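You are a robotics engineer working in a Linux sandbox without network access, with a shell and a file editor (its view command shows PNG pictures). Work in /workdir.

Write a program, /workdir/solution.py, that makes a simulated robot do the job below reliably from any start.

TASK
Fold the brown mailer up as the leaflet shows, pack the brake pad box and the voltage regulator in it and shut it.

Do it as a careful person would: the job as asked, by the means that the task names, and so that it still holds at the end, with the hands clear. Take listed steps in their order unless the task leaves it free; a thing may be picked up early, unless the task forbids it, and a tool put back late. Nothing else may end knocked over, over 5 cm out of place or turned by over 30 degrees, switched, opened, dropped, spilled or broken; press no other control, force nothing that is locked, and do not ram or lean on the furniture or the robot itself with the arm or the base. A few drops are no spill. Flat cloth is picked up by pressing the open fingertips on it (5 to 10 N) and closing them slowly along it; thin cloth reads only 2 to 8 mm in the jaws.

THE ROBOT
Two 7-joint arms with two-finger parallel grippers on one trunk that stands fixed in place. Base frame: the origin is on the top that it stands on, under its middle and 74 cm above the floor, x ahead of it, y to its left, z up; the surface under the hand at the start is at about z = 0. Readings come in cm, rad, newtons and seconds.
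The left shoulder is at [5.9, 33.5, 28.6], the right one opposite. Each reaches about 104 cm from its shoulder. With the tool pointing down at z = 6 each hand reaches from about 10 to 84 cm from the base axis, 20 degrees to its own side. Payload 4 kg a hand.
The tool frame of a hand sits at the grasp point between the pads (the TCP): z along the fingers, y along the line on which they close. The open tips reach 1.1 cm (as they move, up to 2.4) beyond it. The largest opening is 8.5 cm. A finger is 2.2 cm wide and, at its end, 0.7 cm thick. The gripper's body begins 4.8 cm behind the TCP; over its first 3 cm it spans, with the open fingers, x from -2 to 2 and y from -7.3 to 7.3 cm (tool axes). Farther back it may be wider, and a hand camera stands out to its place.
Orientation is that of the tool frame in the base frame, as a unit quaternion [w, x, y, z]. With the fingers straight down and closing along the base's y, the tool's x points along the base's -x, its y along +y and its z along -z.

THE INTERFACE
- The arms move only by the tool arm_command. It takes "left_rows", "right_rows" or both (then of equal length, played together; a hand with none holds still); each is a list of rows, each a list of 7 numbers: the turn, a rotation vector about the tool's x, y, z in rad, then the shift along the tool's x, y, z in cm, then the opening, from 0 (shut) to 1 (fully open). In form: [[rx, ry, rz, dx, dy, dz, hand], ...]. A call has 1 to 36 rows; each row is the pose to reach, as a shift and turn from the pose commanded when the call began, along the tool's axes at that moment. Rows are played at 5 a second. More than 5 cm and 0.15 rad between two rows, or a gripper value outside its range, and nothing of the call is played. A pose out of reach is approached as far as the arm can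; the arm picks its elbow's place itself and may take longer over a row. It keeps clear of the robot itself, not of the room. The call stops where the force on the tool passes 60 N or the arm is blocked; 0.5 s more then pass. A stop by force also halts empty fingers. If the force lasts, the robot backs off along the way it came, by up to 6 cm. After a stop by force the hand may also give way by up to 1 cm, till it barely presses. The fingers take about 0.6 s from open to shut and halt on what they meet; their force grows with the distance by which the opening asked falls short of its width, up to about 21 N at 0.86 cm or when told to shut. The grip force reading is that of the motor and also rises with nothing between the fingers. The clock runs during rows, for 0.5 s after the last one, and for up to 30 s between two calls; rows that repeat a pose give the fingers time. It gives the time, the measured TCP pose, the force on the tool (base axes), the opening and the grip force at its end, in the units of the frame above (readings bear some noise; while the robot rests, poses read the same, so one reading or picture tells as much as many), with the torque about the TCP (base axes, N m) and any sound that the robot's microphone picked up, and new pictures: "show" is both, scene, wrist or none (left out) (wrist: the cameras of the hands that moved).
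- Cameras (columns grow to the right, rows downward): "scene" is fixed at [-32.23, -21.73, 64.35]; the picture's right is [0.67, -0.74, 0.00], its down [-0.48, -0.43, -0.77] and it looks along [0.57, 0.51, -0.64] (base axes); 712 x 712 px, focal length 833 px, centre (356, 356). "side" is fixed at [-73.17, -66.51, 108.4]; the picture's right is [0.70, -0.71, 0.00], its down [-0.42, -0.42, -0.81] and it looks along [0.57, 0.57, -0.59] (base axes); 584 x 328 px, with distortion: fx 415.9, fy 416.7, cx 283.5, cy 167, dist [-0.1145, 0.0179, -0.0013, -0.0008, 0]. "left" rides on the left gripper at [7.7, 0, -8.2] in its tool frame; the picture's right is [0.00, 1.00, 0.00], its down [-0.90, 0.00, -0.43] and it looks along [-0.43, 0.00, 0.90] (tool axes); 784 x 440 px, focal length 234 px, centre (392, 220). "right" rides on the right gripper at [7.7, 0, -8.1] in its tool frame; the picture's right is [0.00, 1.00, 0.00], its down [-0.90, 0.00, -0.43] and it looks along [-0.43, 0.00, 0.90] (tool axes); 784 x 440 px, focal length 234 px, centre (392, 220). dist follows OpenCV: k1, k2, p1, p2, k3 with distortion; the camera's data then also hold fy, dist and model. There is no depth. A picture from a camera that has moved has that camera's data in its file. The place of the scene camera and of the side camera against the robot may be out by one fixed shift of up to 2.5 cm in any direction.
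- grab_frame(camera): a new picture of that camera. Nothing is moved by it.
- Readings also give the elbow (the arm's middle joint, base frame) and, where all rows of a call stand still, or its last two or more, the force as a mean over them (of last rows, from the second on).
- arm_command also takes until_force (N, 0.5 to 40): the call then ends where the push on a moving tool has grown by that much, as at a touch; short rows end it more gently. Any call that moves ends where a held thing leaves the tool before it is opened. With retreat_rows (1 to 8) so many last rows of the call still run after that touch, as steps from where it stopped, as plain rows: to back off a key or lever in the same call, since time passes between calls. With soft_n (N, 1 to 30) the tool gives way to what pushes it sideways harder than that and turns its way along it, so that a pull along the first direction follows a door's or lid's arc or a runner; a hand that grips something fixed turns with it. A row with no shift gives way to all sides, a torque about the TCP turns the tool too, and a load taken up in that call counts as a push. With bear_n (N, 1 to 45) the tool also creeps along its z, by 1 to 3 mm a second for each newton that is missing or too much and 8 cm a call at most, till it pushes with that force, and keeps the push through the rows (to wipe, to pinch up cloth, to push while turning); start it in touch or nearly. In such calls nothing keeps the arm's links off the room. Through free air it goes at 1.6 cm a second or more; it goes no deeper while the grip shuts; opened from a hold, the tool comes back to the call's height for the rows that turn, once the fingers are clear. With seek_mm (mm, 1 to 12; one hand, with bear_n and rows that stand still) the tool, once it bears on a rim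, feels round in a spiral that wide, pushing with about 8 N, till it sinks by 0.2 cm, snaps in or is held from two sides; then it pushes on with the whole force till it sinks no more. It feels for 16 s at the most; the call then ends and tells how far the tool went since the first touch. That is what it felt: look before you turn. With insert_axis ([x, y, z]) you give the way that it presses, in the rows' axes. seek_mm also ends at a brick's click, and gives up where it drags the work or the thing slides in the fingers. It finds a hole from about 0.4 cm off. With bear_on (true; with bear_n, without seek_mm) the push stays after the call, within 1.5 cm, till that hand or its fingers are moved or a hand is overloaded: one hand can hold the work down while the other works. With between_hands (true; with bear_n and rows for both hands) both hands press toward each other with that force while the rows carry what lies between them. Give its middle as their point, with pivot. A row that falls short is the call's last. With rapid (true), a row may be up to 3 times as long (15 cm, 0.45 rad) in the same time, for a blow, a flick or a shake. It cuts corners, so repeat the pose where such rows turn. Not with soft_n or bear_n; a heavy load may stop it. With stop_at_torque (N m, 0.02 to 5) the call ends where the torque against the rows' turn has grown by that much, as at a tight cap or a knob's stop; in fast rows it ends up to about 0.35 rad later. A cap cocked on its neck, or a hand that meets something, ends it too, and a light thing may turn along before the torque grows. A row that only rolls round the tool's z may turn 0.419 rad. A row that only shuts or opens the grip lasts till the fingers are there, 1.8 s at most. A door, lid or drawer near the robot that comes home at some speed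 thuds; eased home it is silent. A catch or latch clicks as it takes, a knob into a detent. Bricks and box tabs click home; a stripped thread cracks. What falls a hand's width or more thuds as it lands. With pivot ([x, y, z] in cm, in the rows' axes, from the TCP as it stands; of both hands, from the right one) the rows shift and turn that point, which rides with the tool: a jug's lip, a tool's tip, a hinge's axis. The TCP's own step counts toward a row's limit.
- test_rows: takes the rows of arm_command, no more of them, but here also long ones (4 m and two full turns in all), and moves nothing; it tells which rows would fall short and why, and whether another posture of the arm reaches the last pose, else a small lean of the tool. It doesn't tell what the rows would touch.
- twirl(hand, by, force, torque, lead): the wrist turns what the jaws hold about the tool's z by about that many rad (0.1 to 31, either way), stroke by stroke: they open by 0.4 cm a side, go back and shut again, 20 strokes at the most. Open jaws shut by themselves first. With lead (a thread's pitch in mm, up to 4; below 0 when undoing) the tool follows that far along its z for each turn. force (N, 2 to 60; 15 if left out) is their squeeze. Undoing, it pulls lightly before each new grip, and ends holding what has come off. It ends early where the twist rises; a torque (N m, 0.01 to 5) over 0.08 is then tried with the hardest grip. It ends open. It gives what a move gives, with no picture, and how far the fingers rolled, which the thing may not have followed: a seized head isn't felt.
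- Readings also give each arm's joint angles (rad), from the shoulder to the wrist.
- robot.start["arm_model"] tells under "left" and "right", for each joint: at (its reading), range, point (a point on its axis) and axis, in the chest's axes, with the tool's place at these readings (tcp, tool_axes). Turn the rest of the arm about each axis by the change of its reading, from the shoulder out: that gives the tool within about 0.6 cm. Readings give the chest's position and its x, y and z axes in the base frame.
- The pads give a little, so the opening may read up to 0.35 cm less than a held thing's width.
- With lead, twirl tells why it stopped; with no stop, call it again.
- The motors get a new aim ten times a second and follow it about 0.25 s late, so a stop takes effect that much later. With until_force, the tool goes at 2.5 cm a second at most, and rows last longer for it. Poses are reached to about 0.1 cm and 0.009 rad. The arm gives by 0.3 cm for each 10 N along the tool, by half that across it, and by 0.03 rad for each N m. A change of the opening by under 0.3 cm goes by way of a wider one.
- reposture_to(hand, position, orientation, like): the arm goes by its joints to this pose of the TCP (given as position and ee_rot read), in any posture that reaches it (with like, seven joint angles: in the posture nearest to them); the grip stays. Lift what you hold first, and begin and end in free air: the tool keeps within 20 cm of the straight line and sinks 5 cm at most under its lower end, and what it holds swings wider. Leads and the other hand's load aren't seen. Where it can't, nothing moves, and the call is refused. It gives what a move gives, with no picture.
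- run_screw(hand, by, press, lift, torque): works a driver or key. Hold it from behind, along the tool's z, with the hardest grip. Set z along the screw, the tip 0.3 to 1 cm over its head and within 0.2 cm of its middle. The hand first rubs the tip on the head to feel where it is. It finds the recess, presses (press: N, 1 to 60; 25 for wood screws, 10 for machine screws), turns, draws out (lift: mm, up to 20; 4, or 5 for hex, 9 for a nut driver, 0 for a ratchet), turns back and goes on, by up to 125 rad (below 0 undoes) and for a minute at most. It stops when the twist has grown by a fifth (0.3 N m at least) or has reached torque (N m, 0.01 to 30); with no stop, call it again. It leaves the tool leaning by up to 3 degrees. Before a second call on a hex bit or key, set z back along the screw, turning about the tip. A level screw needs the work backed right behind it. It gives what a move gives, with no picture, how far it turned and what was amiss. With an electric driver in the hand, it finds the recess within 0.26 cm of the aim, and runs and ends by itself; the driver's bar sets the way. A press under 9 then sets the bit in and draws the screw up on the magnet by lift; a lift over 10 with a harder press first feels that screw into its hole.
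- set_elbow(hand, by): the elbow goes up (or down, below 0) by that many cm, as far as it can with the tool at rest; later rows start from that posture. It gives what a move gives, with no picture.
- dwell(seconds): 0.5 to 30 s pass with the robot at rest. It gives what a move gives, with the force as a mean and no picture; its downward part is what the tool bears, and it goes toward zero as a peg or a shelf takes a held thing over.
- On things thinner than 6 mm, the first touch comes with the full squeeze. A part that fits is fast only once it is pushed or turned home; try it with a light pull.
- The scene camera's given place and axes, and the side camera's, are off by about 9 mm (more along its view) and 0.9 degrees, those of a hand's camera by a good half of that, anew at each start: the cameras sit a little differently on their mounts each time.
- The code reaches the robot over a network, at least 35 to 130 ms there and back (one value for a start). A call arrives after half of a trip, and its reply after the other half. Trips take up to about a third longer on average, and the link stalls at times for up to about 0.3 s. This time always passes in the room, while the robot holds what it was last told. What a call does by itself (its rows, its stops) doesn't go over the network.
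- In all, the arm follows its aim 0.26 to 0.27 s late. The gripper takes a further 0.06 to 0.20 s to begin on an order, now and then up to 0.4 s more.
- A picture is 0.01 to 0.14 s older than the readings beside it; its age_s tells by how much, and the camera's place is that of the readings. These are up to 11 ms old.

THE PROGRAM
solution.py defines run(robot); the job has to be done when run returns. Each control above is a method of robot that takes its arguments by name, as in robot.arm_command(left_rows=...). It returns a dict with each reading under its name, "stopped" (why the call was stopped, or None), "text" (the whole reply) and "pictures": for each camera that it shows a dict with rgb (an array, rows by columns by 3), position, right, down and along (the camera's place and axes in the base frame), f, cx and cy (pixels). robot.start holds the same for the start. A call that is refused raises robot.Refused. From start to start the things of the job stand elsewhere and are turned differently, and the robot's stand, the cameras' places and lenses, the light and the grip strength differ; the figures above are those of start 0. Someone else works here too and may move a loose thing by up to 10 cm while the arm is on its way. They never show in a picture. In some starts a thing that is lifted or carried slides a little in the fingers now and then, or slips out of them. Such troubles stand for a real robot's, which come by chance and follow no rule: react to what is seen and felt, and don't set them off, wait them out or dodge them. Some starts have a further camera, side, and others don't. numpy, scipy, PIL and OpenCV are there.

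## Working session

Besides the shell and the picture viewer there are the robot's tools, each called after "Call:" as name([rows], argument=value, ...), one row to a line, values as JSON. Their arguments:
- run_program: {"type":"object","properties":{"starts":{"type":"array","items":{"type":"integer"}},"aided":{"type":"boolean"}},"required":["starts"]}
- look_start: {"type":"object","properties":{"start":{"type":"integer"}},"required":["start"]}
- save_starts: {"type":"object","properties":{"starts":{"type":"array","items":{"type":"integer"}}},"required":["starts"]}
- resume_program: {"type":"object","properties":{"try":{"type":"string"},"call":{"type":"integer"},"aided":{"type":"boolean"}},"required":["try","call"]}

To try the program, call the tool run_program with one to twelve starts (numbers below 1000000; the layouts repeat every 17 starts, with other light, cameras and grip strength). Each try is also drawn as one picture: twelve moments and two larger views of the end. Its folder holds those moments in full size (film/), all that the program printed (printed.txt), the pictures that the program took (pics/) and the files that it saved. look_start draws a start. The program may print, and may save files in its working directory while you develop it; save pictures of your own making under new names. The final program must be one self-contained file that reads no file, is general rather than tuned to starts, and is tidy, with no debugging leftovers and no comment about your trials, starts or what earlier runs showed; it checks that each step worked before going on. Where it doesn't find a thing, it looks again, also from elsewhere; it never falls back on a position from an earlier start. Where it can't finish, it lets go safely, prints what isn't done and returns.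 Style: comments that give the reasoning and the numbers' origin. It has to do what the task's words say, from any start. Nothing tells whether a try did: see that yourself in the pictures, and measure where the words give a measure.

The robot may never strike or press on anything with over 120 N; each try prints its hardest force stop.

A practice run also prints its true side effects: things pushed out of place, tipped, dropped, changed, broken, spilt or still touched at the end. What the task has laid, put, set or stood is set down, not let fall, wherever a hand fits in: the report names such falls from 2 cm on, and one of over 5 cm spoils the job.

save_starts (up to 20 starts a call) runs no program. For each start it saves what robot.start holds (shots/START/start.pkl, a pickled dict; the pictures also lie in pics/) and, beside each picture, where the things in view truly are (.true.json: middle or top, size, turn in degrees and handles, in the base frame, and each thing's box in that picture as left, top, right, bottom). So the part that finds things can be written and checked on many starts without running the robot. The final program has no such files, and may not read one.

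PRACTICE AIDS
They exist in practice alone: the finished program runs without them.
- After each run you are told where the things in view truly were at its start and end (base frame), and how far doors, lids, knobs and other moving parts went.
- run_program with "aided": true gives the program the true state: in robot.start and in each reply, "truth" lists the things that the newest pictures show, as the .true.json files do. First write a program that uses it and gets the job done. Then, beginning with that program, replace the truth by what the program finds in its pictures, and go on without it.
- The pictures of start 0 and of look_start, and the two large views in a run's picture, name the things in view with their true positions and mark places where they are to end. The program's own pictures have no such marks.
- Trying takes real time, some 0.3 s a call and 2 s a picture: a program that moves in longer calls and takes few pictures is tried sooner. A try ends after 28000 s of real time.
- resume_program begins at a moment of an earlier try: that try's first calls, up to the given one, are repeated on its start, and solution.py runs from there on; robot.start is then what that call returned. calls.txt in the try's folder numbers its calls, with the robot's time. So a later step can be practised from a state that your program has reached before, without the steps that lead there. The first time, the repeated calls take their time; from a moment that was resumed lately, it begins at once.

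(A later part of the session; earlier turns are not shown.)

Call:
run_program(starts=[2,19,36,53,59,63,49,50,51,52,54,55], aided=true)

```text
start 2: the program ran to its end; ended at 1544 s after 567 calls; force stops 0; side effects: none; picture: runs/061_start2/film.png
truly, at the start (base frame, cm): brown mailer middle [16.2, 53.8, 0.2], turned -85.0 degrees; brake pad box middle [30.5, 28.6, 0.9], turned 98.0 degrees; brown mailer inside top [16.6, 53.8, 0.3], turned -85.0 degrees; voltage regulator middle [29.0, 73.3, 0.9], turned 155.0 degrees; blue plug middle [23.2, 4.9, 0.7], turned -90.0 degrees; blue plug middle [23.2, 10.1, 0.7], turned -90.0 degrees; wiring chart middle [42.4, -22.0, 13.3], turned -90.0 degrees; red plug middle [23.2, 13.4, 0.7], turned -90.0 degrees; brown mailer left inner wall middle [14.6, 72.6, 0.2], turned to -0.0 degrees (shut 90.0, open 0.0); brown mailer left wall top middle [14.9, 69.2, 0.2], turned to -0.0 degrees (shut 90.0, open 0.0); red plug middle [23.2, 18.6, 0.7], turned -90.0 degrees; brown mailer left front ear middle [7.2, 63.8, 0.2], turned to -0.0 degrees (shut 90.0, open 0.0); brown mailer left outer wall middle [15.2, 65.7, 0.2], turned to -0.0 degrees (shut 90.0, open 0.0); blue lead middle [11.5, 7.5, 0.3]; brown mailer left back ear middle [23.4, 65.2, 0.2], turned to 0.0 degrees (shut 90.0, open 0.0); red lead middle [11.4, 16.0, 0.3]
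truly, at the end (base frame, cm): brown mailer middle [30.5, 27.4, 0.2], turned -100.0 degrees; brake pad box middle [31.1, 31.0, 1.2], turned -9.0 degrees; brown mailer inside top [30.9, 27.3, 0.3], turned -100.0 degrees; voltage regulator middle [30.7, 23.8, 1.2], turned 172.0 degrees; brown mailer right wall top middle [29.1, 19.0, 6.4], turned to 91.2 degrees (shut 90.0, open 0.0); brown mailer right lid wing middle [29.4, 19.9, 3.9], turned to 93.7 degrees (shut 90.0, open 0.0); brown mailer right back ear middle [31.8, 18.5, 3.1], turned to 89.5 degrees (shut 90.0, open 0.0); brown mailer right outer wall middle [29.0, 18.7, 3.3], turned to 89.6 degrees (shut 90.0, open 0.0); brown mailer right inner wall middle [29.1, 19.4, 3.4], turned to 88.2 degrees (shut 90.0, open 0.0); brown mailer right front ear middle [25.9, 19.6, 3.4], turned to 89.5 degrees (shut 90.0, open 0.0); blue plug middle [23.2, 4.9, 0.7], turned -90.0 degrees; blue plug middle [23.2, 10.1, 0.7], turned -90.0 degrees; brown mailer lid middle [30.5, 27.4, 6.2], turned to 91.4 degrees (shut 90.0, open 0.0); red plug middle [23.0, 14.0, 0.7], turned -85.0 degrees; red plug middle [23.1, 17.7, 0.7], turned -93.0 degrees; brown mailer back wall middle [35.5, 26.5, 3.3], turned to 91.2 degrees (shut 90.0, open 0.0)
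truly, parts that move: brown mailer left inner wall turns from 90 (shut) to 0 (open) degrees: -0 at the start, -0 to 110.1 on the way, 87.5 at the end; brown mailer left wall top turns from 90 (shut) to 0 (open) degrees: -0 at the start, -0 to 93 on the way, 91.8 at the end; brown mailer left front ear turns from 90 (shut) to 0 (open) degrees: -0 at the start, -76.5 to 172 on the way, 89.5 at the end; brown mailer left outer wall turns from 90 (shut) to 0 (open) degrees: -0 at the start, -0 to 90.7 on the way, 89.6 at the end; brown mailer left back ear turns from 90 (shut) to 0 (open) degrees: 0 at the start, -44.1 to 172 on the way, 89.5 at the end; brown mailer right lid wing turns from 90 (shut) to 0 (open) degrees: 0 at the start, -1.4 to 172 on the way, 93.7 at the end; brown mailer lid turns from 90 (shut) to 0 (open) degrees: -0 at the start, -39.6 to 91.5 on the way, 91.4 at the end; brown mailer right back ear turns from 90 (shut) to 0 (open) degrees: 0 at the start, -44.1 to 172 on the way, 89.5 at the end
Trying to set the brake pad box aside: the right arm does not reach its pose
Trying to roll over the left side wall: the left side wall's tab did not click home
The mailer is folded, packed and shut.

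start 19: the program ran to its end; ended at 1402 s after 540 calls; force stops 0; side effects: none; picture: runs/061_start19/film.png
truly, at the start (base frame, cm): brown mailer middle [16.2, 53.8, 0.2], turned -85.0 degrees; brake pad box middle [30.5, 28.6, 0.9], turned 98.0 degrees; brown mailer inside top [16.6, 53.8, 0.3], turned -85.0 degrees; voltage regulator middle [29.0, 73.3, 0.9], turned 155.0 degrees; blue plug middle [23.2, 4.9, 0.7], turned -90.0 degrees; blue plug middle [23.2, 10.1, 0.7], turned -90.0 degrees; red plug middle [23.2, 13.4, 0.7], turned -90.0 degrees; wiring chart middle [42.4, -22.0, 13.3], turned -90.0 degrees; red plug middle [23.2, 18.6, 0.7], turned -90.0 degrees; brown mailer left inner wall middle [14.6, 72.6, 0.2], turned to -0.0 degrees (shut 90.0, open 0.0); brown mailer left wall top middle [14.9, 69.2, 0.2], turned to -0.0 degrees (shut 90.0, open 0.0); brown mailer left front ear middle [7.2, 63.8, 0.2], turned to -0.0 degrees (shut 90.0, open 0.0); brown mailer left outer wall middle [15.2, 65.7, 0.2], turned to -0.0 degrees (shut 90.0, open 0.0); blue lead middle [11.5, 7.5, 0.3]; brown mailer left back ear middle [23.4, 65.2, 0.2], turned to 0.0 degrees (shut 90.0, open 0.0); red lead middle [11.4, 16.0, 0.3]
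truly, at the end (base frame, cm): brown mailer middle [29.2, 28.0, 0.2], turned -105.0 degrees; brake pad box middle [30.2, 31.0, 1.2], turned -14.0 degrees; brown mailer inside top [29.6, 27.9, 0.3], turned -105.0 degrees; voltage regulator middle [27.9, 24.7, 1.2], turned 164.0 degrees; brown mailer right wall top middle [27.0, 19.8, 6.4], turned to 91.9 degrees (shut 90.0, open 0.0); brown mailer right back ear middle [29.7, 19.1, 3.1], turned to 89.8 degrees (shut 90.0, open 0.0); brown mailer right lid wing middle [27.5, 21.0, 4.0], turned to 101.1 degrees (shut 90.0, open 0.0); brown mailer right outer wall middle [26.9, 19.5, 3.3], turned to 89.6 degrees (shut 90.0, open 0.0); brown mailer right inner wall middle [27.1, 20.2, 3.4], turned to 87.4 degrees (shut 90.0, open 0.0); blue plug middle [23.2, 4.9, 0.7], turned -90.0 degrees; blue plug middle [23.2, 10.1, 0.7], turned -90.0 degrees; brown mailer right front ear middle [23.9, 20.7, 3.4], turned to 89.7 degrees (shut 90.0, open 0.0); brown mailer lid middle [29.3, 28.0, 6.2], turned to 91.4 degrees (shut 90.0, open 0.0); red plug middle [22.5, 13.5, 0.7], turned -87.0 degrees; brown mailer back wall middle [34.1, 26.7, 3.3], turned to 91.2 degrees (shut 90.0, open 0.0); red plug middle [23.0, 18.6, 0.7], turned -90.0 degrees
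truly, parts that move: brown mailer left inner wall turns from 90 (shut) to 0 (open) degrees: -0 at the start, -0 to 108.6 on the way, 85.9 at the end; brown mailer left wall top turns from 90 (shut) to 0 (open) degrees: -0 at the start, -0 to 95.2 on the way, 93.4 at the end; brown mailer left front ear turns from 90 (shut) to 0 (open) degrees: -0 at the start, -77 to 172 on the way, 89.5 at the end; brown mailer left outer wall turns from 90 (shut) to 0 (open) degrees: -0 at the start, -0 to 90.7 on the way, 89.6 at the end; brown mailer left back ear turns from 90 (shut) to 0 (open) degrees: 0 at the start, -44.5 to 172 on the way, 89.5 at the end; brown mailer right lid wing turns from 90 (shut) to 0 (open) degrees: 0 at the start, 0 to 172 on the way, 101.1 at the end; brown mailer lid turns from 90 (shut) to 0 (open) degrees: -0 at the start, -38.5 to 91.5 on the way, 91.4 at the end; brown mailer right back ear turns from 90 (shut) to 0 (open) degrees: 0 at the start, -44.5 to 172 on the way, 89.8 at the end
The mailer is folded, packed and shut.

start 36: the program ran to its end; ended at 1402 s after 526 calls; force stops 0; side effects: none; picture: runs/061_start36/film.png
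truly, at the start (base frame, cm): brown mailer middle [16.2, 53.8, 0.2], turned -85.0 degrees; brake pad box middle [30.5, 28.6, 0.9], turned 98.0 degrees; brown mailer inside top [16.6, 53.8, 0.3], turned -85.0 degrees; voltage regulator middle [29.0, 73.3, 0.9], turned 155.0 degrees; blue plug middle [23.2, 4.9, 0.7], turned -90.0 degrees; brown mailer left inner wall middle [14.6, 72.6, 0.2], turned to -0.0 degrees (shut 90.0, open 0.0); blue plug middle [23.2, 10.1, 0.7], turned -90.0 degrees; red plug middle [23.2, 13.4, 0.7], turned -90.0 degrees; brown mailer left wall top middle [14.9, 69.2, 0.2], turned to -0.0 degrees (shut 90.0, open 0.0); wiring chart middle [42.4, -22.0, 13.3], turned -90.0 degrees; brown mailer left front ear middle [7.2, 63.8, 0.2], turned to -0.0 degrees (shut 90.0, open 0.0); brown mailer left outer wall middle [15.2, 65.7, 0.2], turned to -0.0 degrees (shut 90.0, open 0.0); red plug middle [23.2, 18.6, 0.7], turned -90.0 degrees; brown mailer left back ear middle [23.4, 65.2, 0.2], turned to 0.0 degrees (shut 90.0, open 0.0); blue lead middle [11.5, 7.5, 0.3]; brown mailer front wall middle [8.0, 53.1, 0.2], turned to 0.0 degrees (shut 90.0, open 0.0)
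truly, at the end (base frame, cm): brown mailer middle [29.4, 27.8, 0.2], turned -106.0 degrees; voltage regulator middle [28.0, 24.4, 1.2], turned 165.0 degrees; brown mailer right wall top middle [27.1, 19.6, 6.4], turned to 92.9 degrees (shut 90.0, open 0.0); brown mailer right lid wing middle [27.5, 20.5, 3.9], turned to 93.5 degrees (shut 90.0, open 0.0); brown mailer right outer wall middle [27.0, 19.3, 3.3], turned to 89.6 degrees (shut 90.0, open 0.0); brown mailer right inner wall middle [27.2, 20.0, 3.4], turned to 86.4 degrees (shut 90.0, open 0.0); brown mailer right front ear middle [24.1, 20.5, 3.3], turned to 89.4 degrees (shut 90.0, open 0.0); brown mailer lid middle [29.4, 27.8, 6.2], turned to 91.4 degrees (shut 90.0, open 0.0); blue plug middle [23.2, 10.1, 0.7], turned -90.0 degrees; blue plug middle [23.2, 4.9, 0.7], turned -90.0 degrees; red plug middle [23.0, 13.5, 0.7], turned -89.0 degrees; brown mailer back wall middle [34.3, 26.5, 3.3], turned to 91.2 degrees (shut 90.0, open 0.0); red plug middle [22.7, 17.9, 0.7], turned -97.0 degrees; brown mailer tuck flap middle [24.7, 29.2, 3.2], turned to 88.0 degrees (shut 90.0, open 0.0); brown mailer front wall middle [24.2, 29.3, 3.3], turned to 85.2 degrees (shut 90.0, open 0.0); brown mailer left wall top middle [31.7, 36.1, 6.4], turned to 93.9 degrees (shut 90.0, open 0.0)
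truly, parts that move: brown mailer left inner wall turns from 90 (shut) to 0 (open) degrees: -0 at the start, -0 to 108.6 on the way, 85.4 at the end; brown mailer left wall top turns from 90 (shut) to 0 (open) degrees: -0 at the start, -0 to 95.1 on the way, 93.9 at the end; brown mailer left front ear turns from 90 (shut) to 0 (open) degrees: -0 at the start, -76.7 to 172 on the way, 89.5 at the end; brown mailer left outer wall turns from 90 (shut) to 0 (open) degrees: -0 at the start, -0 to 90.7 on the way, 89.6 at the end; brown mailer left back ear turns from 90 (shut) to 0 (open) degrees: 0 at the start, -40.4 to 172 on the way, 89.5 at the end; brown mailer front wall turns from 90 (shut) to 0 (open) degrees: 0 at the start, 0 to 160.9 on the way, 85.2 at the end; brown mailer right lid wing turns from 90 (shut) to 0 (open) degrees: 0 at the start, -1.4 to 172 on the way, 93.5 at the end; brown mailer lid turns from 90 (shut) to 0 (open) degrees: -0 at the start, -38 to 91.5 on the way, 91.4 at the end
The mailer is folded, packed and shut.

start 53: the program ran to its end; ended at 1410 s after 526 calls; force stops 0; side effects: none; picture: runs/061_start53/film.png
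truly, at the start (base frame, cm): brown mailer middle [16.2, 53.8, 0.2], turned -85.0 degrees; brake pad box middle [30.5, 28.6, 0.9], turned 98.0 degrees; brown mailer inside top [16.6, 53.8, 0.3], turned -85.0 degrees; voltage regulator middle [29.0, 73.3, 0.9], turned 155.0 degrees; brown mailer left inner wall middle [14.6, 72.6, 0.2], turned to -0.0 degrees (shut 90.0, open 0.0); brown mailer left wall top middle [14.9, 69.2, 0.2], turned to -0.0 degrees (shut 90.0, open 0.0); brown mailer left front ear middle [7.2, 63.8, 0.2], turned to -0.0 degrees (shut 90.0, open 0.0); brown mailer left outer wall middle [15.2, 65.7, 0.2], turned to -0.0 degrees (shut 90.0, open 0.0); wiring chart middle [42.4, -22.0, 13.3], turned -90.0 degrees; brown mailer left back ear middle [23.4, 65.2, 0.2], turned to 0.0 degrees (shut 90.0, open 0.0); blue plug middle [23.2, 4.9, 0.7], turned -90.0 degrees; blue plug middle [23.2, 10.1, 0.7], turned -90.0 degrees; red plug middle [23.2, 13.4, 0.7], turned -90.0 degrees; brown mailer front wall middle [8.0, 53.1, 0.2], turned to 0.0 degrees (shut 90.0, open 0.0); red plug middle [23.2, 18.6, 0.7], turned -90.0 degrees; brown mailer left lid wing middle [31.7, 65.1, 0.2], turned to 0.0 degrees (shut 90.0, open 0.0)
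truly, at the end (base frame, cm): brown mailer middle [30.0, 26.9, 0.2], turned -100.0 degrees; brake pad box middle [31.1, 30.1, 1.2], turned -10.0 degrees; brown mailer inside top [30.4, 26.9, 0.3], turned -100.0 degrees; voltage regulator middle [29.8, 23.3, 1.2], turned 170.0 degrees; brown mailer right wall top middle [28.5, 18.6, 6.4], turned to 91.6 degrees (shut 90.0, open 0.0); brown mailer right lid wing middle [28.8, 19.4, 3.9], turned to 92.7 degrees (shut 90.0, open 0.0); brown mailer right back ear middle [31.2, 18.1, 3.1], turned to 89.5 degrees (shut 90.0, open 0.0); brown mailer right outer wall middle [28.4, 18.2, 3.3], turned to 89.6 degrees (shut 90.0, open 0.0); brown mailer right inner wall middle [28.5, 18.9, 3.4], turned to 87.7 degrees (shut 90.0, open 0.0); brown mailer lid middle [30.0, 26.9, 6.2], turned to 91.4 degrees (shut 90.0, open 0.0); blue plug middle [23.2, 10.1, 0.7], turned -90.0 degrees; blue plug middle [23.2, 4.9, 0.7], turned -90.0 degrees; red plug middle [23.0, 13.5, 0.7], turned -89.0 degrees; brown mailer back wall middle [35.0, 26.0, 3.3], turned to 91.2 degrees (shut 90.0, open 0.0); red plug middle [23.1, 17.8, 0.7], turned -97.0 degrees; brown mailer tuck flap middle [25.2, 27.8, 3.2], turned to 88.1 degrees (shut 90.0, open 0.0)
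truly, parts that move: brown mailer left inner wall turns from 90 (shut) to 0 (open) degrees: -0 at the start, -0 to 109.1 on the way, 87.6 at the end; brown mailer left wall top turns from 90 (shut) to 0 (open) degrees: -0 at the start, -0 to 93.2 on the way, 91.7 at the end; brown mailer left front ear turns from 90 (shut) to 0 (open) degrees: -0 at the start, -76.4 to 172 on the way, 89.5 at the end; brown mailer left outer wall turns from 90 (shut) to 0 (open) degrees: -0 at the start, -0 to 90.7 on the way, 89.6 at the end; brown mailer left back ear turns from 90 (shut) to 0 (open) degrees: 0 at the start, -43.3 to 172 on the way, 89.5 at the end; brown mailer front wall turns from 90 (shut) to 0 (open) degrees: 0 at the start, 0 to 160.8 on the way, 86.2 at the end; brown mailer left lid wing turns from 90 (shut) to 0 (open) degrees: 0 at the start, -0.4 to 172 on the way, 93 at the end; brown mailer right lid wing turns from 90 (shut) to 0 (open) degrees: 0 at the start, 0 to 172 on the way, 92.7 at the end
The mailer is folded, packed and shut.

start 59: the program ran to its end; ended at 287 s after 113 calls; force stops 0; side effects: returns regulator on the floor; returns regulator was dropped, not set down; voltage regulator was let fall 111 cm into its place; picture: runs/061_start59/film.png
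truly, at the start (base frame, cm): brown mailer middle [9.8, 16.9, 0.2], turned -64.0 degrees; brake pad box middle [31.9, -1.0, 0.9], turned 85.0 degrees; brown mailer inside top [10.1, 17.1, 0.3], turned -64.0 degrees; voltage regulator middle [30.6, 38.1, 0.9], turned -52.0 degrees; mailer leaflet middle [51.5, 20.9, 13.3], turned -81.0 degrees; brown mailer right lid wing middle [28.9, 15.2, 0.2], turned to 0.0 degrees (shut 90.0, open 0.0); brown mailer right back ear middle [21.8, 10.9, 0.2], turned to 0.0 degrees (shut 90.0, open 0.0); red plug middle [23.2, -11.4, 0.7], turned -90.0 degrees; brown mailer right inner wall middle [18.1, 0.0, 0.2], turned to -0.0 degrees (shut 90.0, open 0.0); brown mailer right wall top middle [16.6, 3.0, 0.2], turned to -0.0 degrees (shut 90.0, open 0.0); red plug middle [23.2, -16.6, 0.7], turned -90.0 degrees; brown mailer right outer wall middle [15.1, 6.2, 0.2], turned to -0.0 degrees (shut 90.0, open 0.0); blue plug middle [23.2, -19.9, 0.7], turned -90.0 degrees; brown mailer lid middle [24.5, 24.2, 0.2], turned to -0.0 degrees (shut 90.0, open 0.0); brown mailer tuck flap middle [31.5, 27.7, 0.2], turned to -0.0 degrees (shut 90.0, open 0.0); brown mailer back wall middle [17.2, 20.6, 0.2], turned to -0.0 degrees (shut 90.0, open 0.0)
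truly, at the end (base frame, cm): brown mailer middle [9.8, 16.9, 0.2], turned -64.0 degrees; brake pad box middle [34.3, -21.5, 0.9], turned -180.0 degrees; brown mailer inside top [10.1, 17.1, 0.3], turned -64.0 degrees; voltage regulator middle [60.9, 85.0, -73.1], turned -172.0 degrees; red plug middle [23.2, -11.4, 0.7], turned -90.0 degrees; red plug middle [23.2, -16.6, 0.7], turned -90.0 degrees; blue plug middle [23.2, -19.9, 0.7], turned -90.0 degrees; blue plug middle [23.2, -25.1, 0.7], turned -90.0 degrees; brown mailer right inner wall middle [18.1, 0.0, 0.2], turned to -0.0 degrees (shut 90.0, open 0.0); brown mailer left lid wing middle [20.0, 33.2, 0.2], turned to 0.0 degrees (shut 90.0, open 0.0); brown mailer tuck flap middle [31.5, 27.7, 0.2], turned to -0.0 degrees (shut 90.0, open 0.0); brown mailer right wall top middle [16.6, 3.0, 0.2], turned to -0.0 degrees (shut 90.0, open 0.0); red lead middle [11.4, -14.0, 0.3]; brown mailer right back ear middle [21.8, 10.9, 0.2], turned to 0.0 degrees (shut 90.0, open 0.0); brown mailer right outer wall middle [15.1, 6.2, 0.2], turned to -0.0 degrees (shut 90.0, open 0.0); mailer leaflet middle [51.5, 20.9, 13.3], turned -81.0 degrees
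truly, parts that move: brown mailer right lid wing turns from 90 (shut) to 0 (open) degrees: 0 at the start, 0 to 0 on the way, 0 at the end; brown mailer right back ear turns from 90 (shut) to 0 (open) degrees: 0 at the start, 0 to 0 on the way, 0 at the end; brown mailer right inner wall turns from 90 (shut) to 0 (open) degrees: -0 at the start, -0 to -0 on the way, -0 at the end; brown mailer right wall top turns from 90 (shut) to 0 (open) degrees: -0 at the start, -0 to -0 on the way, -0 at the end; brown mailer right outer wall turns from 90 (shut) to 0 (open) degrees: -0 at the start, -0 to -0 on the way, -0 at the end; brown mailer lid turns from 90 (shut) to 0 (open) degrees: -0 at the start, -0 to -0 on the way, -0 at the end; brown mailer tuck flap turns from 90 (shut) to 0 (open) degrees: -0 at the start, -0 to -0 on the way, -0 at the end; brown mailer back wall turns from 90 (shut) to 0 (open) degrees: -0 at the start, -0 to -0 on the way, -0 at the end
Trying to set the voltage regulator aside: the voltage regulator is not where it was
Trying to set the voltage regulator aside: the voltage regulator is not to be seen
Trying to set the voltage regulator aside: the voltage regulator is not to be seen
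Not done: set the voltage regulator aside; fold up the back wall; fold up the front wall; fold in the right front ear; fold in the right back ear; fold in the left front ear; fold in the left back ear; roll over the left side wall; roll over the right side wall; pack the brake pad box; pack the voltage regulator; shut the lid

start 63: the program ran to its end; ended at 1593 s after 553 calls; force stops 0; side effects: ign chart was pushed out of place; picture: runs/061_start63/film.png
truly, at the start (base frame, cm): brown mailer middle [11.5, 16.7, 0.2], turned -113.0 degrees; brake pad box middle [28.8, -4.2, 0.9], turned 29.0 degrees; brown mailer inside top [11.9, 16.5, 0.3], turned -113.0 degrees; voltage regulator middle [33.8, 36.3, 0.9], turned 81.0 degrees; mailer leaflet middle [49.6, 12.8, 13.3], turned -86.0 degrees; brown mailer tuck flap middle [33.9, 7.3, 0.2], turned to -0.0 degrees (shut 90.0, open 0.0); brown mailer lid middle [26.7, 10.3, 0.2], turned to -0.0 degrees (shut 90.0, open 0.0); brown mailer right lid wing middle [22.8, 1.1, 0.2], turned to 0.0 degrees (shut 90.0, open 0.0); brown mailer left lid wing middle [30.6, 19.5, 0.2], turned to 0.0 degrees (shut 90.0, open 0.0); red plug middle [23.2, -11.4, 0.7], turned -90.0 degrees; brown mailer back wall middle [19.2, 13.4, 0.2], turned to -0.0 degrees (shut 90.0, open 0.0); brown mailer right back ear middle [14.9, 3.6, 0.2], turned to 0.0 degrees (shut 90.0, open 0.0); brown mailer left back ear middle [23.2, 23.4, 0.2], turned to 0.0 degrees (shut 90.0, open 0.0); red plug middle [23.2, -16.6, 0.7], turned -90.0 degrees; blue plug middle [23.2, -19.9, 0.7], turned -90.0 degrees; brown mailer right outer wall middle [6.9, 5.6, 0.2], turned to -0.0 degrees (shut 90.0, open 0.0)
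truly, at the end (base frame, cm): brown mailer middle [24.2, 18.9, 0.2], turned -90.0 degrees; brake pad box middle [24.3, 22.6, 1.2], turned 1.0 degrees; brown mailer inside top [24.6, 18.9, 0.3], turned -90.0 degrees; voltage regulator middle [22.9, 15.6, 1.2], turned -180.0 degrees; red plug middle [23.2, -11.4, 0.7], turned -90.0 degrees; red plug middle [23.2, -16.6, 0.7], turned -90.0 degrees; brown mailer right wall top middle [24.2, 10.3, 6.4], turned to 91.9 degrees (shut 90.0, open 0.0); blue plug middle [23.2, -19.9, 0.7], turned -90.0 degrees; brown mailer left wall top middle [24.2, 27.4, 6.4], turned to 92.0 degrees (shut 90.0, open 0.0); brown mailer right back ear middle [27.0, 10.3, 3.1], turned to 89.5 degrees (shut 90.0, open 0.0); brown mailer right outer wall middle [24.2, 10.0, 3.3], turned to 89.6 degrees (shut 90.0, open 0.0); blue plug middle [23.2, -25.1, 0.7], turned -90.0 degrees; brown mailer left back ear middle [27.0, 27.4, 3.1], turned to 89.5 degrees (shut 90.0, open 0.0); brown mailer right inner wall middle [24.2, 10.7, 3.4], turned to 87.5 degrees (shut 90.0, open 0.0); brown mailer right lid wing middle [24.3, 11.7, 4.0], turned to 102.4 degrees (shut 90.0, open 0.0); brown mailer left outer wall middle [24.2, 27.7, 3.3], turned to 89.6 degrees (shut 90.0, open 0.0)
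truly, parts that move: brown mailer tuck flap turns from 90 (shut) to 0 (open) degrees: -0 at the start, -29.1 to 112.3 on the way, 88 at the end; brown mailer lid turns from 90 (shut) to 0 (open) degrees: -0 at the start, -49.6 to 91.5 on the way, 91.4 at the end; brown mailer right lid wing turns from 90 (shut) to 0 (open) degrees: 0 at the start, 0 to 172 on the way, 102.4 at the end; brown mailer left lid wing turns from 90 (shut) to 0 (open) degrees: 0 at the start, -0.2 to 172 on the way, 103.1 at the end; brown mailer back wall turns from 90 (shut) to 0 (open) degrees: -0 at the start, -0.1 to 162.3 on the way, 91.2 at the end; brown mailer right back ear turns from 90 (shut) to 0 (open) degrees: 0 at the start, -74.3 to 172 on the way, 89.5 at the end; brown mailer left back ear turns from 90 (shut) to 0 (open) degrees: 0 at the start, -74.3 to 172 on the way, 89.5 at the end; brown mailer right outer wall turns from 90 (shut) to 0 (open) degrees: -0 at the start, -0 to 90.7 on the way, 89.6 at the end
Trying to pack the brake pad box: stopped in row 9 (right hand): the held thing left the tool; the commanded pose is now the measured one
Trying to shut the lid: injected
Trying to shut the lid: the right arm does not reach its pose
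The mailer is folded, packed and shut.

start 49: the program ran to its end; ended at 1229 s after 451 calls; force stops 0; side effects: none; picture: runs/061_start49/film.png
truly, at the start (base frame, cm): brown mailer middle [10.2, 15.8, 0.2], turned -82.0 degrees; brake pad box middle [23.7, -4.9, 0.9], turned -17.0 degrees; voltage regulator middle [20.6, 40.4, 0.9], turned -83.0 degrees; mailer leaflet middle [48.5, 14.5, 13.3], turned -92.0 degrees; brown mailer right lid wing middle [27.8, 8.2, 0.2], turned to 0.0 degrees (shut 90.0, open 0.0); brown mailer tuck flap middle [34.1, 19.2, 0.2], turned to -0.0 degrees (shut 90.0, open 0.0); brown mailer lid middle [26.5, 18.1, 0.2], turned to -0.0 degrees (shut 90.0, open 0.0); brown mailer right back ear middle [19.7, 6.3, 0.2], turned to 0.0 degrees (shut 90.0, open 0.0); red plug middle [23.2, -11.4, 0.7], turned -90.0 degrees; brown mailer back wall middle [18.4, 17.0, 0.2], turned to -0.0 degrees (shut 90.0, open 0.0); brown mailer left lid wing middle [25.0, 28.0, 0.2], turned to 0.0 degrees (shut 90.0, open 0.0); brown mailer right outer wall middle [11.8, 3.9, 0.2], turned to -0.0 degrees (shut 90.0, open 0.0); brown mailer right wall top middle [12.3, 0.5, 0.2], turned to -0.0 degrees (shut 90.0, open 0.0); brown mailer right inner wall middle [12.8, -2.9, 0.2], turned to -0.0 degrees (shut 90.0, open 0.0); red plug middle [23.2, -16.6, 0.7], turned -90.0 degrees; blue plug middle [23.2, -19.9, 0.7], turned -90.0 degrees
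truly, at the end (base frame, cm): brown mailer middle [24.0, 19.6, 0.2], turned -90.0 degrees; brake pad box middle [24.4, 23.2, 1.2], turned 1.0 degrees; brown mailer inside top [24.4, 19.6, 0.3], turned -90.0 degrees; red plug middle [23.2, -11.4, 0.7], turned -90.0 degrees; red plug middle [23.2, -16.6, 0.7], turned -90.0 degrees; brown mailer left wall top middle [24.0, 28.2, 6.4], turned to 94.1 degrees (shut 90.0, open 0.0); blue plug middle [23.2, -19.9, 0.7], turned -90.0 degrees; brown mailer right wall top middle [24.0, 11.1, 6.4], turned to 93.6 degrees (shut 90.0, open 0.0); brown mailer left back ear middle [26.8, 28.1, 3.1], turned to 89.5 degrees (shut 90.0, open 0.0); blue plug middle [23.2, -25.1, 0.7], turned -90.0 degrees; brown mailer left outer wall middle [24.0, 28.5, 3.3], turned to 89.6 degrees (shut 90.0, open 0.0); brown mailer right back ear middle [26.8, 11.1, 3.1], turned to 89.5 degrees (shut 90.0, open 0.0); brown mailer left lid wing middle [24.1, 26.9, 4.0], turned to 101.3 degrees (shut 90.0, open 0.0); brown mailer left inner wall middle [24.0, 27.8, 3.3], turned to 85.2 degrees (shut 90.0, open 0.0); brown mailer right outer wall middle [24.0, 10.8, 3.3], turned to 89.6 degrees (shut 90.0, open 0.0); brown mailer right inner wall middle [24.0, 11.5, 3.3], turned to 85.8 degrees (shut 90.0, open 0.0)
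truly, parts that move: brown mailer right lid wing turns from 90 (shut) to 0 (open) degrees: 0 at the start, 0 to 172 on the way, 101.1 at the end; brown mailer tuck flap turns from 90 (shut) to 0 (open) degrees: -0 at the start, -28.5 to 108.3 on the way, 88 at the end; brown mailer lid turns from 90 (shut) to 0 (open) degrees: -0 at the start, -46.6 to 91.5 on the way, 91.4 at the end; brown mailer right back ear turns from 90 (shut) to 0 (open) degrees: 0 at the start, -66.2 to 172 on the way, 89.5 at the end; brown mailer back wall turns from 90 (shut) to 0 (open) degrees: -0 at the start, -0.1 to 160.6 on the way, 91.2 at the end; brown mailer left lid wing turns from 90 (shut) to 0 (open) degrees: 0 at the start, 0 to 172 on the way, 101.3 at the end; brown mailer right outer wall turns from 90 (shut) to 0 (open) degrees: -0 at the start, -0 to 90.7 on the way, 89.6 at the end; brown mailer right wall top turns from 90 (shut) to 0 (open) degrees: -0 at the start, -0 to 95.1 on the way, 93.6 at the end
The mailer is folded, packed and shut.

start 50: the program ran to its end; ended at 1199 s after 441 calls; force stops 0; side effects: none; picture: runs/061_start50/film.png
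truly, at the start (base frame, cm): brown mailer middle [8.2, 15.8, 0.2], turned -76.0 degrees; brake pad box middle [27.3, -1.5, 0.9], turned 12.0 degrees; brown mailer inside top [8.6, 15.9, 0.3], turned -76.0 degrees; voltage regulator middle [22.3, 37.2, 0.9], turned -36.0 degrees; mailer leaflet middle [48.5, 21.8, 13.3], turned -87.0 degrees; brown mailer right lid wing middle [26.6, 10.1, 0.2], turned to 0.0 degrees (shut 90.0, open 0.0); brown mailer tuck flap middle [31.7, 21.7, 0.2], turned to -0.0 degrees (shut 90.0, open 0.0); brown mailer right back ear middle [18.7, 7.4, 0.2], turned to 0.0 degrees (shut 90.0, open 0.0); brown mailer lid middle [24.1, 19.8, 0.2], turned to -0.0 degrees (shut 90.0, open 0.0); red plug middle [23.2, -11.4, 0.7], turned -90.0 degrees; brown mailer back wall middle [16.3, 17.8, 0.2], turned to -0.0 degrees (shut 90.0, open 0.0); brown mailer right wall top middle [12.0, 0.8, 0.2], turned to -0.0 degrees (shut 90.0, open 0.0); brown mailer right inner wall middle [12.8, -2.5, 0.2], turned to -0.0 degrees (shut 90.0, open 0.0); red plug middle [23.2, -16.6, 0.7], turned -90.0 degrees; brown mailer right outer wall middle [11.1, 4.2, 0.2], turned to -0.0 degrees (shut 90.0, open 0.0); brown mailer left lid wing middle [21.7, 29.5, 0.2], turned to 0.0 degrees (shut 90.0, open 0.0)
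truly, at the end (base frame, cm): brown mailer middle [24.6, 19.2, 0.2], turned -90.0 degrees; brake pad box middle [25.1, 23.0, 1.2], turned 1.0 degrees; brown mailer inside top [25.0, 19.2, 0.3], turned -90.0 degrees; voltage regulator middle [25.9, 15.9, 1.2], turned 1.0 degrees; red plug middle [23.2, -11.4, 0.7], turned -90.0 degrees; red plug middle [23.2, -16.6, 0.7], turned -90.0 degrees; brown mailer left wall top middle [24.6, 27.8, 6.4], turned to 93.9 degrees (shut 90.0, open 0.0); brown mailer right wall top middle [24.6, 10.7, 6.4], turned to 93.2 degrees (shut 90.0, open 0.0); blue plug middle [23.2, -19.9, 0.7], turned -90.0 degrees; brown mailer left back ear middle [27.5, 27.7, 3.1], turned to 89.5 degrees (shut 90.0, open 0.0); brown mailer left outer wall middle [24.6, 28.1, 3.3], turned to 89.6 degrees (shut 90.0, open 0.0); blue plug middle [23.2, -25.1, 0.7], turned -90.0 degrees; brown mailer right back ear middle [27.4, 10.7, 3.1], turned to 89.5 degrees (shut 90.0, open 0.0); brown mailer right outer wall middle [24.6, 10.4, 3.3], turned to 89.6 degrees (shut 90.0, open 0.0); brown mailer left lid wing middle [24.8, 26.5, 4.0], turned to 101.2 degrees (shut 90.0, open 0.0); brown mailer left inner wall middle [24.6, 27.4, 3.3], turned to 85.5 degrees (shut 90.0, open 0.0)
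truly, parts that move: brown mailer right lid wing turns from 90 (shut) to 0 (open) degrees: 0 at the start, 0 to 172 on the way, 101.3 at the end; brown mailer tuck flap turns from 90 (shut) to 0 (open) degrees: -0 at the start, -29.1 to 111.8 on the way, 88 at the end; brown mailer right back ear turns from 90 (shut) to 0 (open) degrees: 0 at the start, -59.8 to 172 on the way, 89.5 at the end; brown mailer lid turns from 90 (shut) to 0 (open) degrees: -0 at the start, -46 to 91.5 on the way, 91.4 at the end; brown mailer back wall turns from 90 (shut) to 0 (open) degrees: -0 at the start, -0.1 to 158.7 on the way, 91.2 at the end; brown mailer right wall top turns from 90 (shut) to 0 (open) degrees: -0 at the start, -0 to 94.4 on the way, 93.2 at the end; brown mailer right inner wall turns from 90 (shut) to 0 (open) degrees: -0 at the start, -0 to 109.2 on the way, 86.2 at the end; brown mailer right outer wall turns from 90 (shut) to 0 (open) degrees: -0 at the start, -0 to 90.7 on the way, 89.6 at the end
The mailer is folded, packed and shut.

start 51: the program ran to its end; ended at 1126 s after 422 calls; force stops 0; side effects: none; picture: runs/061_start51/film.png
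truly, at the start (base frame, cm): brown mailer middle [7.5, 16.0, 0.2], turned -75.0 degrees; brake pad box middle [31.9, 4.4, 0.9], turned 8.0 degrees; brown mailer inside top [7.9, 16.1, 0.3], turned -75.0 degrees; voltage regulator middle [26.4, 46.7, 0.9], turned -15.0 degrees; mailer leaflet middle [49.9, 19.5, 13.3], turned -88.0 degrees; red plug middle [23.2, -6.4, 0.7], turned -90.0 degrees; brown mailer right lid wing middle [26.0, 10.5, 0.2], turned to 0.0 degrees (shut 90.0, open 0.0); red plug middle [23.2, -11.6, 0.7], turned -90.0 degrees; blue plug middle [23.2, -14.9, 0.7], turned -90.0 degrees; brown mailer right back ear middle [18.1, 7.7, 0.2], turned to 0.0 degrees (shut 90.0, open 0.0); brown mailer tuck flap middle [30.9, 22.2, 0.2], turned to -0.0 degrees (shut 90.0, open 0.0); blue plug middle [23.2, -20.1, 0.7], turned -90.0 degrees; brown mailer lid middle [23.4, 20.2, 0.2], turned to -0.0 degrees (shut 90.0, open 0.0); brown mailer right inner wall middle [12.3, -2.2, 0.2], turned to -0.0 degrees (shut 90.0, open 0.0); brown mailer right wall top middle [11.5, 1.0, 0.2], turned to -0.0 degrees (shut 90.0, open 0.0); brown mailer right outer wall middle [10.6, 4.4, 0.2], turned to -0.0 degrees (shut 90.0, open 0.0)
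truly, at the end (base frame, cm): brown mailer middle [24.8, 19.2, 0.2], turned -89.0 degrees; brake pad box middle [25.1, 22.7, 1.2], turned 1.0 degrees; brown mailer inside top [25.2, 19.2, 0.3], turned -89.0 degrees; voltage regulator middle [25.9, 15.9, 1.2], turned 1.0 degrees; red plug middle [23.2, -11.6, 0.7], turned -90.0 degrees; red plug middle [23.2, -6.4, 0.7], turned -89.0 degrees; blue plug middle [23.2, -14.9, 0.7], turned -90.0 degrees; brown mailer right wall top middle [25.0, 10.7, 6.4], turned to 93.7 degrees (shut 90.0, open 0.0); brown mailer left wall top middle [24.6, 27.7, 6.4], turned to 94.3 degrees (shut 90.0, open 0.0); blue plug middle [23.2, -20.1, 0.7], turned -90.0 degrees; brown mailer left back ear middle [27.4, 27.8, 3.1], turned to 89.5 degrees (shut 90.0, open 0.0); brown mailer right back ear middle [27.8, 10.8, 3.1], turned to 89.5 degrees (shut 90.0, open 0.0); brown mailer right outer wall middle [25.0, 10.4, 3.3], turned to 89.6 degrees (shut 90.0, open 0.0); brown mailer left outer wall middle [24.6, 28.1, 3.3], turned to 89.6 degrees (shut 90.0, open 0.0); brown mailer right lid wing middle [25.1, 11.7, 3.9], turned to 93.4 degrees (shut 90.0, open 0.0); brown mailer left lid wing middle [24.8, 26.8, 3.9], turned to 93.4 degrees (shut 90.0, open 0.0)
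truly, parts that move: brown mailer right lid wing turns from 90 (shut) to 0 (open) degrees: 0 at the start, 0 to 172 on the way, 93.4 at the end; brown mailer right back ear turns from 90 (shut) to 0 (open) degrees: 0 at the start, -76.1 to 172 on the way, 89.5 at the end; brown mailer tuck flap turns from 90 (shut) to 0 (open) degrees: -0 at the start, -29.5 to 112.1 on the way, 88.1 at the end; brown mailer lid turns from 90 (shut) to 0 (open) degrees: -0 at the start, -48.9 to 91.5 on the way, 91.4 at the end; brown mailer right inner wall turns from 90 (shut) to 0 (open) degrees: -0 at the start, -0 to 101.6 on the way, 85.6 at the end; brown mailer right wall top turns from 90 (shut) to 0 (open) degrees: -0 at the start, -0 to 96 on the way, 93.7 at the end; brown mailer right outer wall turns from 90 (shut) to 0 (open) degrees: -0 at the start, -0 to 90.5 on the way, 89.6 at the end; brown mailer left lid wing turns from 90 (shut) to 0 (open) degrees: 0 at the start, -0.1 to 172 on the way, 93.4 at the end
The mailer is folded, packed and shut.

start 52: the program ran to its end; ended at 1207 s after 458 calls; force stops 0; side effects: none; picture: runs/061_start52/film.png
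truly, at the start (base frame, cm): brown mailer middle [14.2, 12.8, 0.2], turned -79.0 degrees; brake pad box middle [28.9, -4.5, 0.9], turned -26.0 degrees; brown mailer inside top [14.6, 12.8, 0.3], turned -79.0 degrees; voltage regulator middle [32.1, 38.9, 0.9], turned 150.0 degrees; brown mailer right lid wing middle [32.3, 6.0, 0.2], turned to 0.0 degrees (shut 90.0, open 0.0); mailer leaflet middle [51.7, 19.7, 13.3], turned -90.0 degrees; brown mailer right back ear middle [24.3, 3.7, 0.2], turned to 0.0 degrees (shut 90.0, open 0.0); brown mailer tuck flap middle [38.0, 17.3, 0.2], turned to -0.0 degrees (shut 90.0, open 0.0); brown mailer lid middle [30.4, 15.8, 0.2], turned to -0.0 degrees (shut 90.0, open 0.0); red plug middle [23.2, -11.4, 0.7], turned -90.0 degrees; brown mailer back wall middle [22.4, 14.3, 0.2], turned to -0.0 degrees (shut 90.0, open 0.0); brown mailer right wall top middle [17.1, -2.4, 0.2], turned to -0.0 degrees (shut 90.0, open 0.0); brown mailer right outer wall middle [16.5, 1.0, 0.2], turned to -0.0 degrees (shut 90.0, open 0.0); brown mailer right inner wall middle [17.8, -5.8, 0.2], turned to -0.0 degrees (shut 90.0, open 0.0); red plug middle [23.2, -16.6, 0.7], turned -90.0 degrees; blue plug middle [23.2, -19.9, 0.7], turned -90.0 degrees
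truly, at the end (base frame, cm): brown mailer middle [24.3, 18.7, 0.2], turned -90.0 degrees; brake pad box middle [25.0, 22.5, 1.2], turned 0.0 degrees; brown mailer inside top [24.7, 18.7, 0.3], turned -90.0 degrees; voltage regulator middle [24.6, 15.5, 1.2], turned 179.0 degrees; red plug middle [23.2, -11.4, 0.7], turned -90.0 degrees; red plug middle [23.2, -16.6, 0.7], turned -90.0 degrees; brown mailer right wall top middle [24.2, 10.2, 6.4], turned to 93.5 degrees (shut 90.0, open 0.0); brown mailer left wall top middle [24.3, 27.2, 6.4], turned to 94.1 degrees (shut 90.0, open 0.0); blue plug middle [23.2, -19.9, 0.7], turned -90.0 degrees; brown mailer right back ear middle [27.0, 10.2, 3.1], turned to 89.5 degrees (shut 90.0, open 0.0); brown mailer right outer wall middle [24.2, 9.8, 3.3], turned to 89.6 degrees (shut 90.0, open 0.0); blue plug middle [23.2, -25.1, 0.7], turned -90.0 degrees; brown mailer left back ear middle [27.1, 27.2, 3.1], turned to 89.5 degrees (shut 90.0, open 0.0); brown mailer right lid wing middle [24.4, 11.3, 3.9], turned to 96.4 degrees (shut 90.0, open 0.0); brown mailer right inner wall middle [24.2, 10.6, 3.3], turned to 85.8 degrees (shut 90.0, open 0.0); brown mailer left outer wall middle [24.3, 27.6, 3.3], turned to 89.6 degrees (shut 90.0, open 0.0)
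truly, parts that move: brown mailer right lid wing turns from 90 (shut) to 0 (open) degrees: 0 at the start, 0 to 172 on the way, 96.4 at the end; brown mailer right back ear turns from 90 (shut) to 0 (open) degrees: 0 at the start, -59.9 to 172 on the way, 89.5 at the end; brown mailer tuck flap turns from 90 (shut) to 0 (open) degrees: -0 at the start, -28.4 to 108.9 on the way, 88 at the end; brown mailer lid turns from 90 (shut) to 0 (open) degrees: -0 at the start, -46.5 to 91.5 on the way, 91.4 at the end; brown mailer back wall turns from 90 (shut) to 0 (open) degrees: -0 at the start, -0.1 to 158.6 on the way, 91.2 at the end; brown mailer right wall top turns from 90 (shut) to 0 (open) degrees: -0 at the start, -0 to 95.3 on the way, 93.5 at the end; brown mailer right outer wall turns from 90 (shut) to 0 (open) degrees: -0 at the start, -0 to 90.6 on the way, 89.6 at the end; brown mailer right inner wall turns from 90 (shut) to 0 (open) degrees: -0 at the start, -0 to 109.6 on the way, 85.8 at the end
The mailer is folded, packed and shut.

start 54: the program ran to its end; ended at 1181 s after 449 calls; force stops 0; side effects: none; picture: runs/061_start54/film.png
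truly, at the start (base frame, cm): brown mailer middle [14.1, 16.5, 0.2], turned -109.0 degrees; brake pad box middle [20.5, -4.3, 0.9], turned 72.0 degrees; brown mailer inside top [14.5, 16.4, 0.3], turned -109.0 degrees; voltage regulator middle [40.7, 39.0, 0.9], turned 47.0 degrees; mailer leaflet middle [53.5, 8.3, 13.3], turned -87.0 degrees; brown mailer tuck flap middle [37.0, 8.7, 0.2], turned to -0.0 degrees (shut 90.0, open 0.0); brown mailer right lid wing middle [26.4, 1.8, 0.2], turned to 0.0 degrees (shut 90.0, open 0.0); brown mailer lid middle [29.7, 11.2, 0.2], turned to -0.0 degrees (shut 90.0, open 0.0); brown mailer left lid wing middle [32.9, 20.7, 0.2], turned to 0.0 degrees (shut 90.0, open 0.0); brown mailer back wall middle [22.0, 13.8, 0.2], turned to -0.0 degrees (shut 90.0, open 0.0); brown mailer right back ear middle [18.3, 3.7, 0.2], turned to 0.0 degrees (shut 90.0, open 0.0); red plug middle [23.2, -11.4, 0.7], turned -90.0 degrees; red plug middle [23.2, -16.6, 0.7], turned -90.0 degrees; brown mailer left back ear middle [25.3, 24.1, 0.2], turned to 0.0 degrees (shut 90.0, open 0.0); blue plug middle [23.2, -19.9, 0.7], turned -90.0 degrees; brown mailer right outer wall middle [10.2, 5.2, 0.2], turned to -0.0 degrees (shut 90.0, open 0.0)
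truly, at the end (base frame, cm): brown mailer middle [24.7, 19.6, 0.2], turned -90.0 degrees; brake pad box middle [25.2, 22.9, 1.2], turned -180.0 degrees; brown mailer inside top [25.1, 19.6, 0.3], turned -90.0 degrees; red plug middle [23.2, -11.4, 0.7], turned -90.0 degrees; red plug middle [23.2, -16.6, 0.7], turned -90.0 degrees; brown mailer left wall top middle [24.7, 28.1, 6.4], turned to 93.4 degrees (shut 90.0, open 0.0); blue plug middle [23.2, -19.9, 0.7], turned -90.0 degrees; brown mailer right wall top middle [24.7, 11.0, 6.4], turned to 92.9 degrees (shut 90.0, open 0.0); brown mailer left back ear middle [27.5, 28.1, 3.1], turned to 89.5 degrees (shut 90.0, open 0.0); brown mailer left outer wall middle [24.7, 28.4, 3.3], turned to 89.6 degrees (shut 90.0, open 0.0); mailer leaflet middle [53.5, 8.3, 13.3], turned -87.0 degrees; blue plug middle [23.2, -25.1, 0.7], turned -90.0 degrees; brown mailer left lid wing middle [24.9, 26.8, 4.0], turned to 101.3 degrees (shut 90.0, open 0.0); brown mailer left inner wall middle [24.7, 27.7, 3.3], turned to 86.0 degrees (shut 90.0, open 0.0); brown mailer right back ear middle [27.5, 11.0, 3.1], turned to 89.5 degrees (shut 90.0, open 0.0); brown mailer right outer wall middle [24.7, 10.7, 3.3], turned to 89.6 degrees (shut 90.0, open 0.0)
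truly, parts that move: brown mailer tuck flap turns from 90 (shut) to 0 (open) degrees: -0 at the start, -28.1 to 108 on the way, 88 at the end; brown mailer right lid wing turns from 90 (shut) to 0 (open) degrees: 0 at the start, -0.3 to 172 on the way, 94 at the end; brown mailer lid turns from 90 (shut) to 0 (open) degrees: -0 at the start, -47.2 to 91.5 on the way, 91.4 at the end; brown mailer left lid wing turns from 90 (shut) to 0 (open) degrees: 0 at the start, 0 to 172 on the way, 101.3 at the end; brown mailer back wall turns from 90 (shut) to 0 (open) degrees: -0 at the start, -0.1 to 160.4 on the way, 91.2 at the end; brown mailer right back ear turns from 90 (shut) to 0 (open) degrees: 0 at the start, -65.3 to 172 on the way, 89.5 at the end; brown mailer left back ear turns from 90 (shut) to 0 (open) degrees: 0 at the start, -65.3 to 172 on the way, 89.5 at the end; brown mailer right outer wall turns from 90 (shut) to 0 (open) degrees: -0 at the start, -0 to 90.7 on the way, 89.6 at the end
The mailer is folded, packed and shut.

start 55: the program ran to its end; ended at 1142 s after 408 calls; force stops 0; side effects: none; picture: runs/061_start55/film.png
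truly, at the start (base frame, cm): brown mailer middle [9.7, 16.7, 0.2], turned -92.0 degrees; brake pad box middle [33.2, -3.6, 0.9], turned -15.0 degrees; brown mailer inside top [10.1, 16.7, 0.3], turned -92.0 degrees; voltage regulator middle [19.3, 44.9, 0.9], turned 132.0 degrees; mailer leaflet middle [51.4, 15.0, 13.3], turned -85.0 degrees; brown mailer tuck flap middle [33.9, 16.0, 0.2], turned to -0.0 degrees (shut 90.0, open 0.0); brown mailer right lid wing middle [25.8, 6.2, 0.2], turned to 0.0 degrees (shut 90.0, open 0.0); brown mailer lid middle [26.1, 16.2, 0.2], turned to -0.0 degrees (shut 90.0, open 0.0); red plug middle [23.2, -6.4, 0.7], turned -90.0 degrees; brown mailer right back ear middle [17.5, 5.7, 0.2], turned to 0.0 degrees (shut 90.0, open 0.0); red plug middle [23.2, -11.6, 0.7], turned -90.0 degrees; brown mailer back wall middle [18.0, 16.4, 0.2], turned to -0.0 degrees (shut 90.0, open 0.0); brown mailer left lid wing middle [26.4, 26.2, 0.2], turned to 0.0 degrees (shut 90.0, open 0.0); blue plug middle [23.2, -14.9, 0.7], turned -90.0 degrees; work lamp middle [-16.1, 116.4, 28.3], turned -77.0 degrees; brown mailer right outer wall middle [9.3, 4.7, 0.2], turned to -0.0 degrees (shut 90.0, open 0.0)
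truly, at the end (base frame, cm): brown mailer middle [25.0, 19.3, 0.2], turned -89.0 degrees; brown mailer inside top [25.4, 19.3, 0.3], turned -89.0 degrees; voltage regulator middle [25.9, 15.9, 1.2], turned 1.0 degrees; red plug middle [23.2, -11.6, 0.7], turned -90.0 degrees; red plug middle [23.2, -6.4, 0.7], turned -90.0 degrees; blue plug middle [23.2, -14.9, 0.7], turned -90.0 degrees; brown mailer left wall top middle [24.8, 27.8, 6.4], turned to 93.5 degrees (shut 90.0, open 0.0); brown mailer right wall top middle [25.1, 10.8, 6.4], turned to 93.2 degrees (shut 90.0, open 0.0); blue plug middle [23.2, -20.1, 0.7], turned -90.0 degrees; brown mailer left back ear middle [27.6, 27.9, 3.1], turned to 89.5 degrees (shut 90.0, open 0.0); brown mailer left outer wall middle [24.8, 28.2, 3.3], turned to 89.6 degrees (shut 90.0, open 0.0); brown mailer right back ear middle [27.9, 10.9, 3.1], turned to 89.5 degrees (shut 90.0, open 0.0); brown mailer right outer wall middle [25.1, 10.5, 3.3], turned to 89.6 degrees (shut 90.0, open 0.0); brown mailer left lid wing middle [25.0, 26.6, 4.0], turned to 101.0 degrees (shut 90.0, open 0.0); brown mailer left inner wall middle [24.8, 27.5, 3.3], turned to 85.8 degrees (shut 90.0, open 0.0); brown mailer right inner wall middle [25.1, 11.2, 3.4], turned to 86.1 degrees (shut 90.0, open 0.0)
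truly, parts that move: brown mailer tuck flap turns from 90 (shut) to 0 (open) degrees: -0 at the start, -28.6 to 107.9 on the way, 88 at the end; brown mailer right lid wing turns from 90 (shut) to 0 (open) degrees: 0 at the start, -0.3 to 172 on the way, 101.2 at the end; brown mailer lid turns from 90 (shut) to 0 (open) degrees: -0 at the start, -47.6 to 91.5 on the way, 91.4 at the end; brown mailer right back ear turns from 90 (shut) to 0 (open) degrees: 0 at the start, -63.7 to 172 on the way, 89.5 at the end; brown mailer back wall turns from 90 (shut) to 0 (open) degrees: -0 at the start, -0.1 to 159.9 on the way, 91.2 at the end; brown mailer left lid wing turns from 90 (shut) to 0 (open) degrees: 0 at the start, -0.3 to 172 on the way, 101 at the end; brown mailer right outer wall turns from 90 (shut) to 0 (open) degrees: -0 at the start, -0 to 90.7 on the way, 89.6 at the end; brown mailer left back ear turns from 90 (shut) to 0 (open) degrees: 0 at the start, -63.7 to 172 on the way, 89.5 at the end
The mailer is folded, packed and shut.
```

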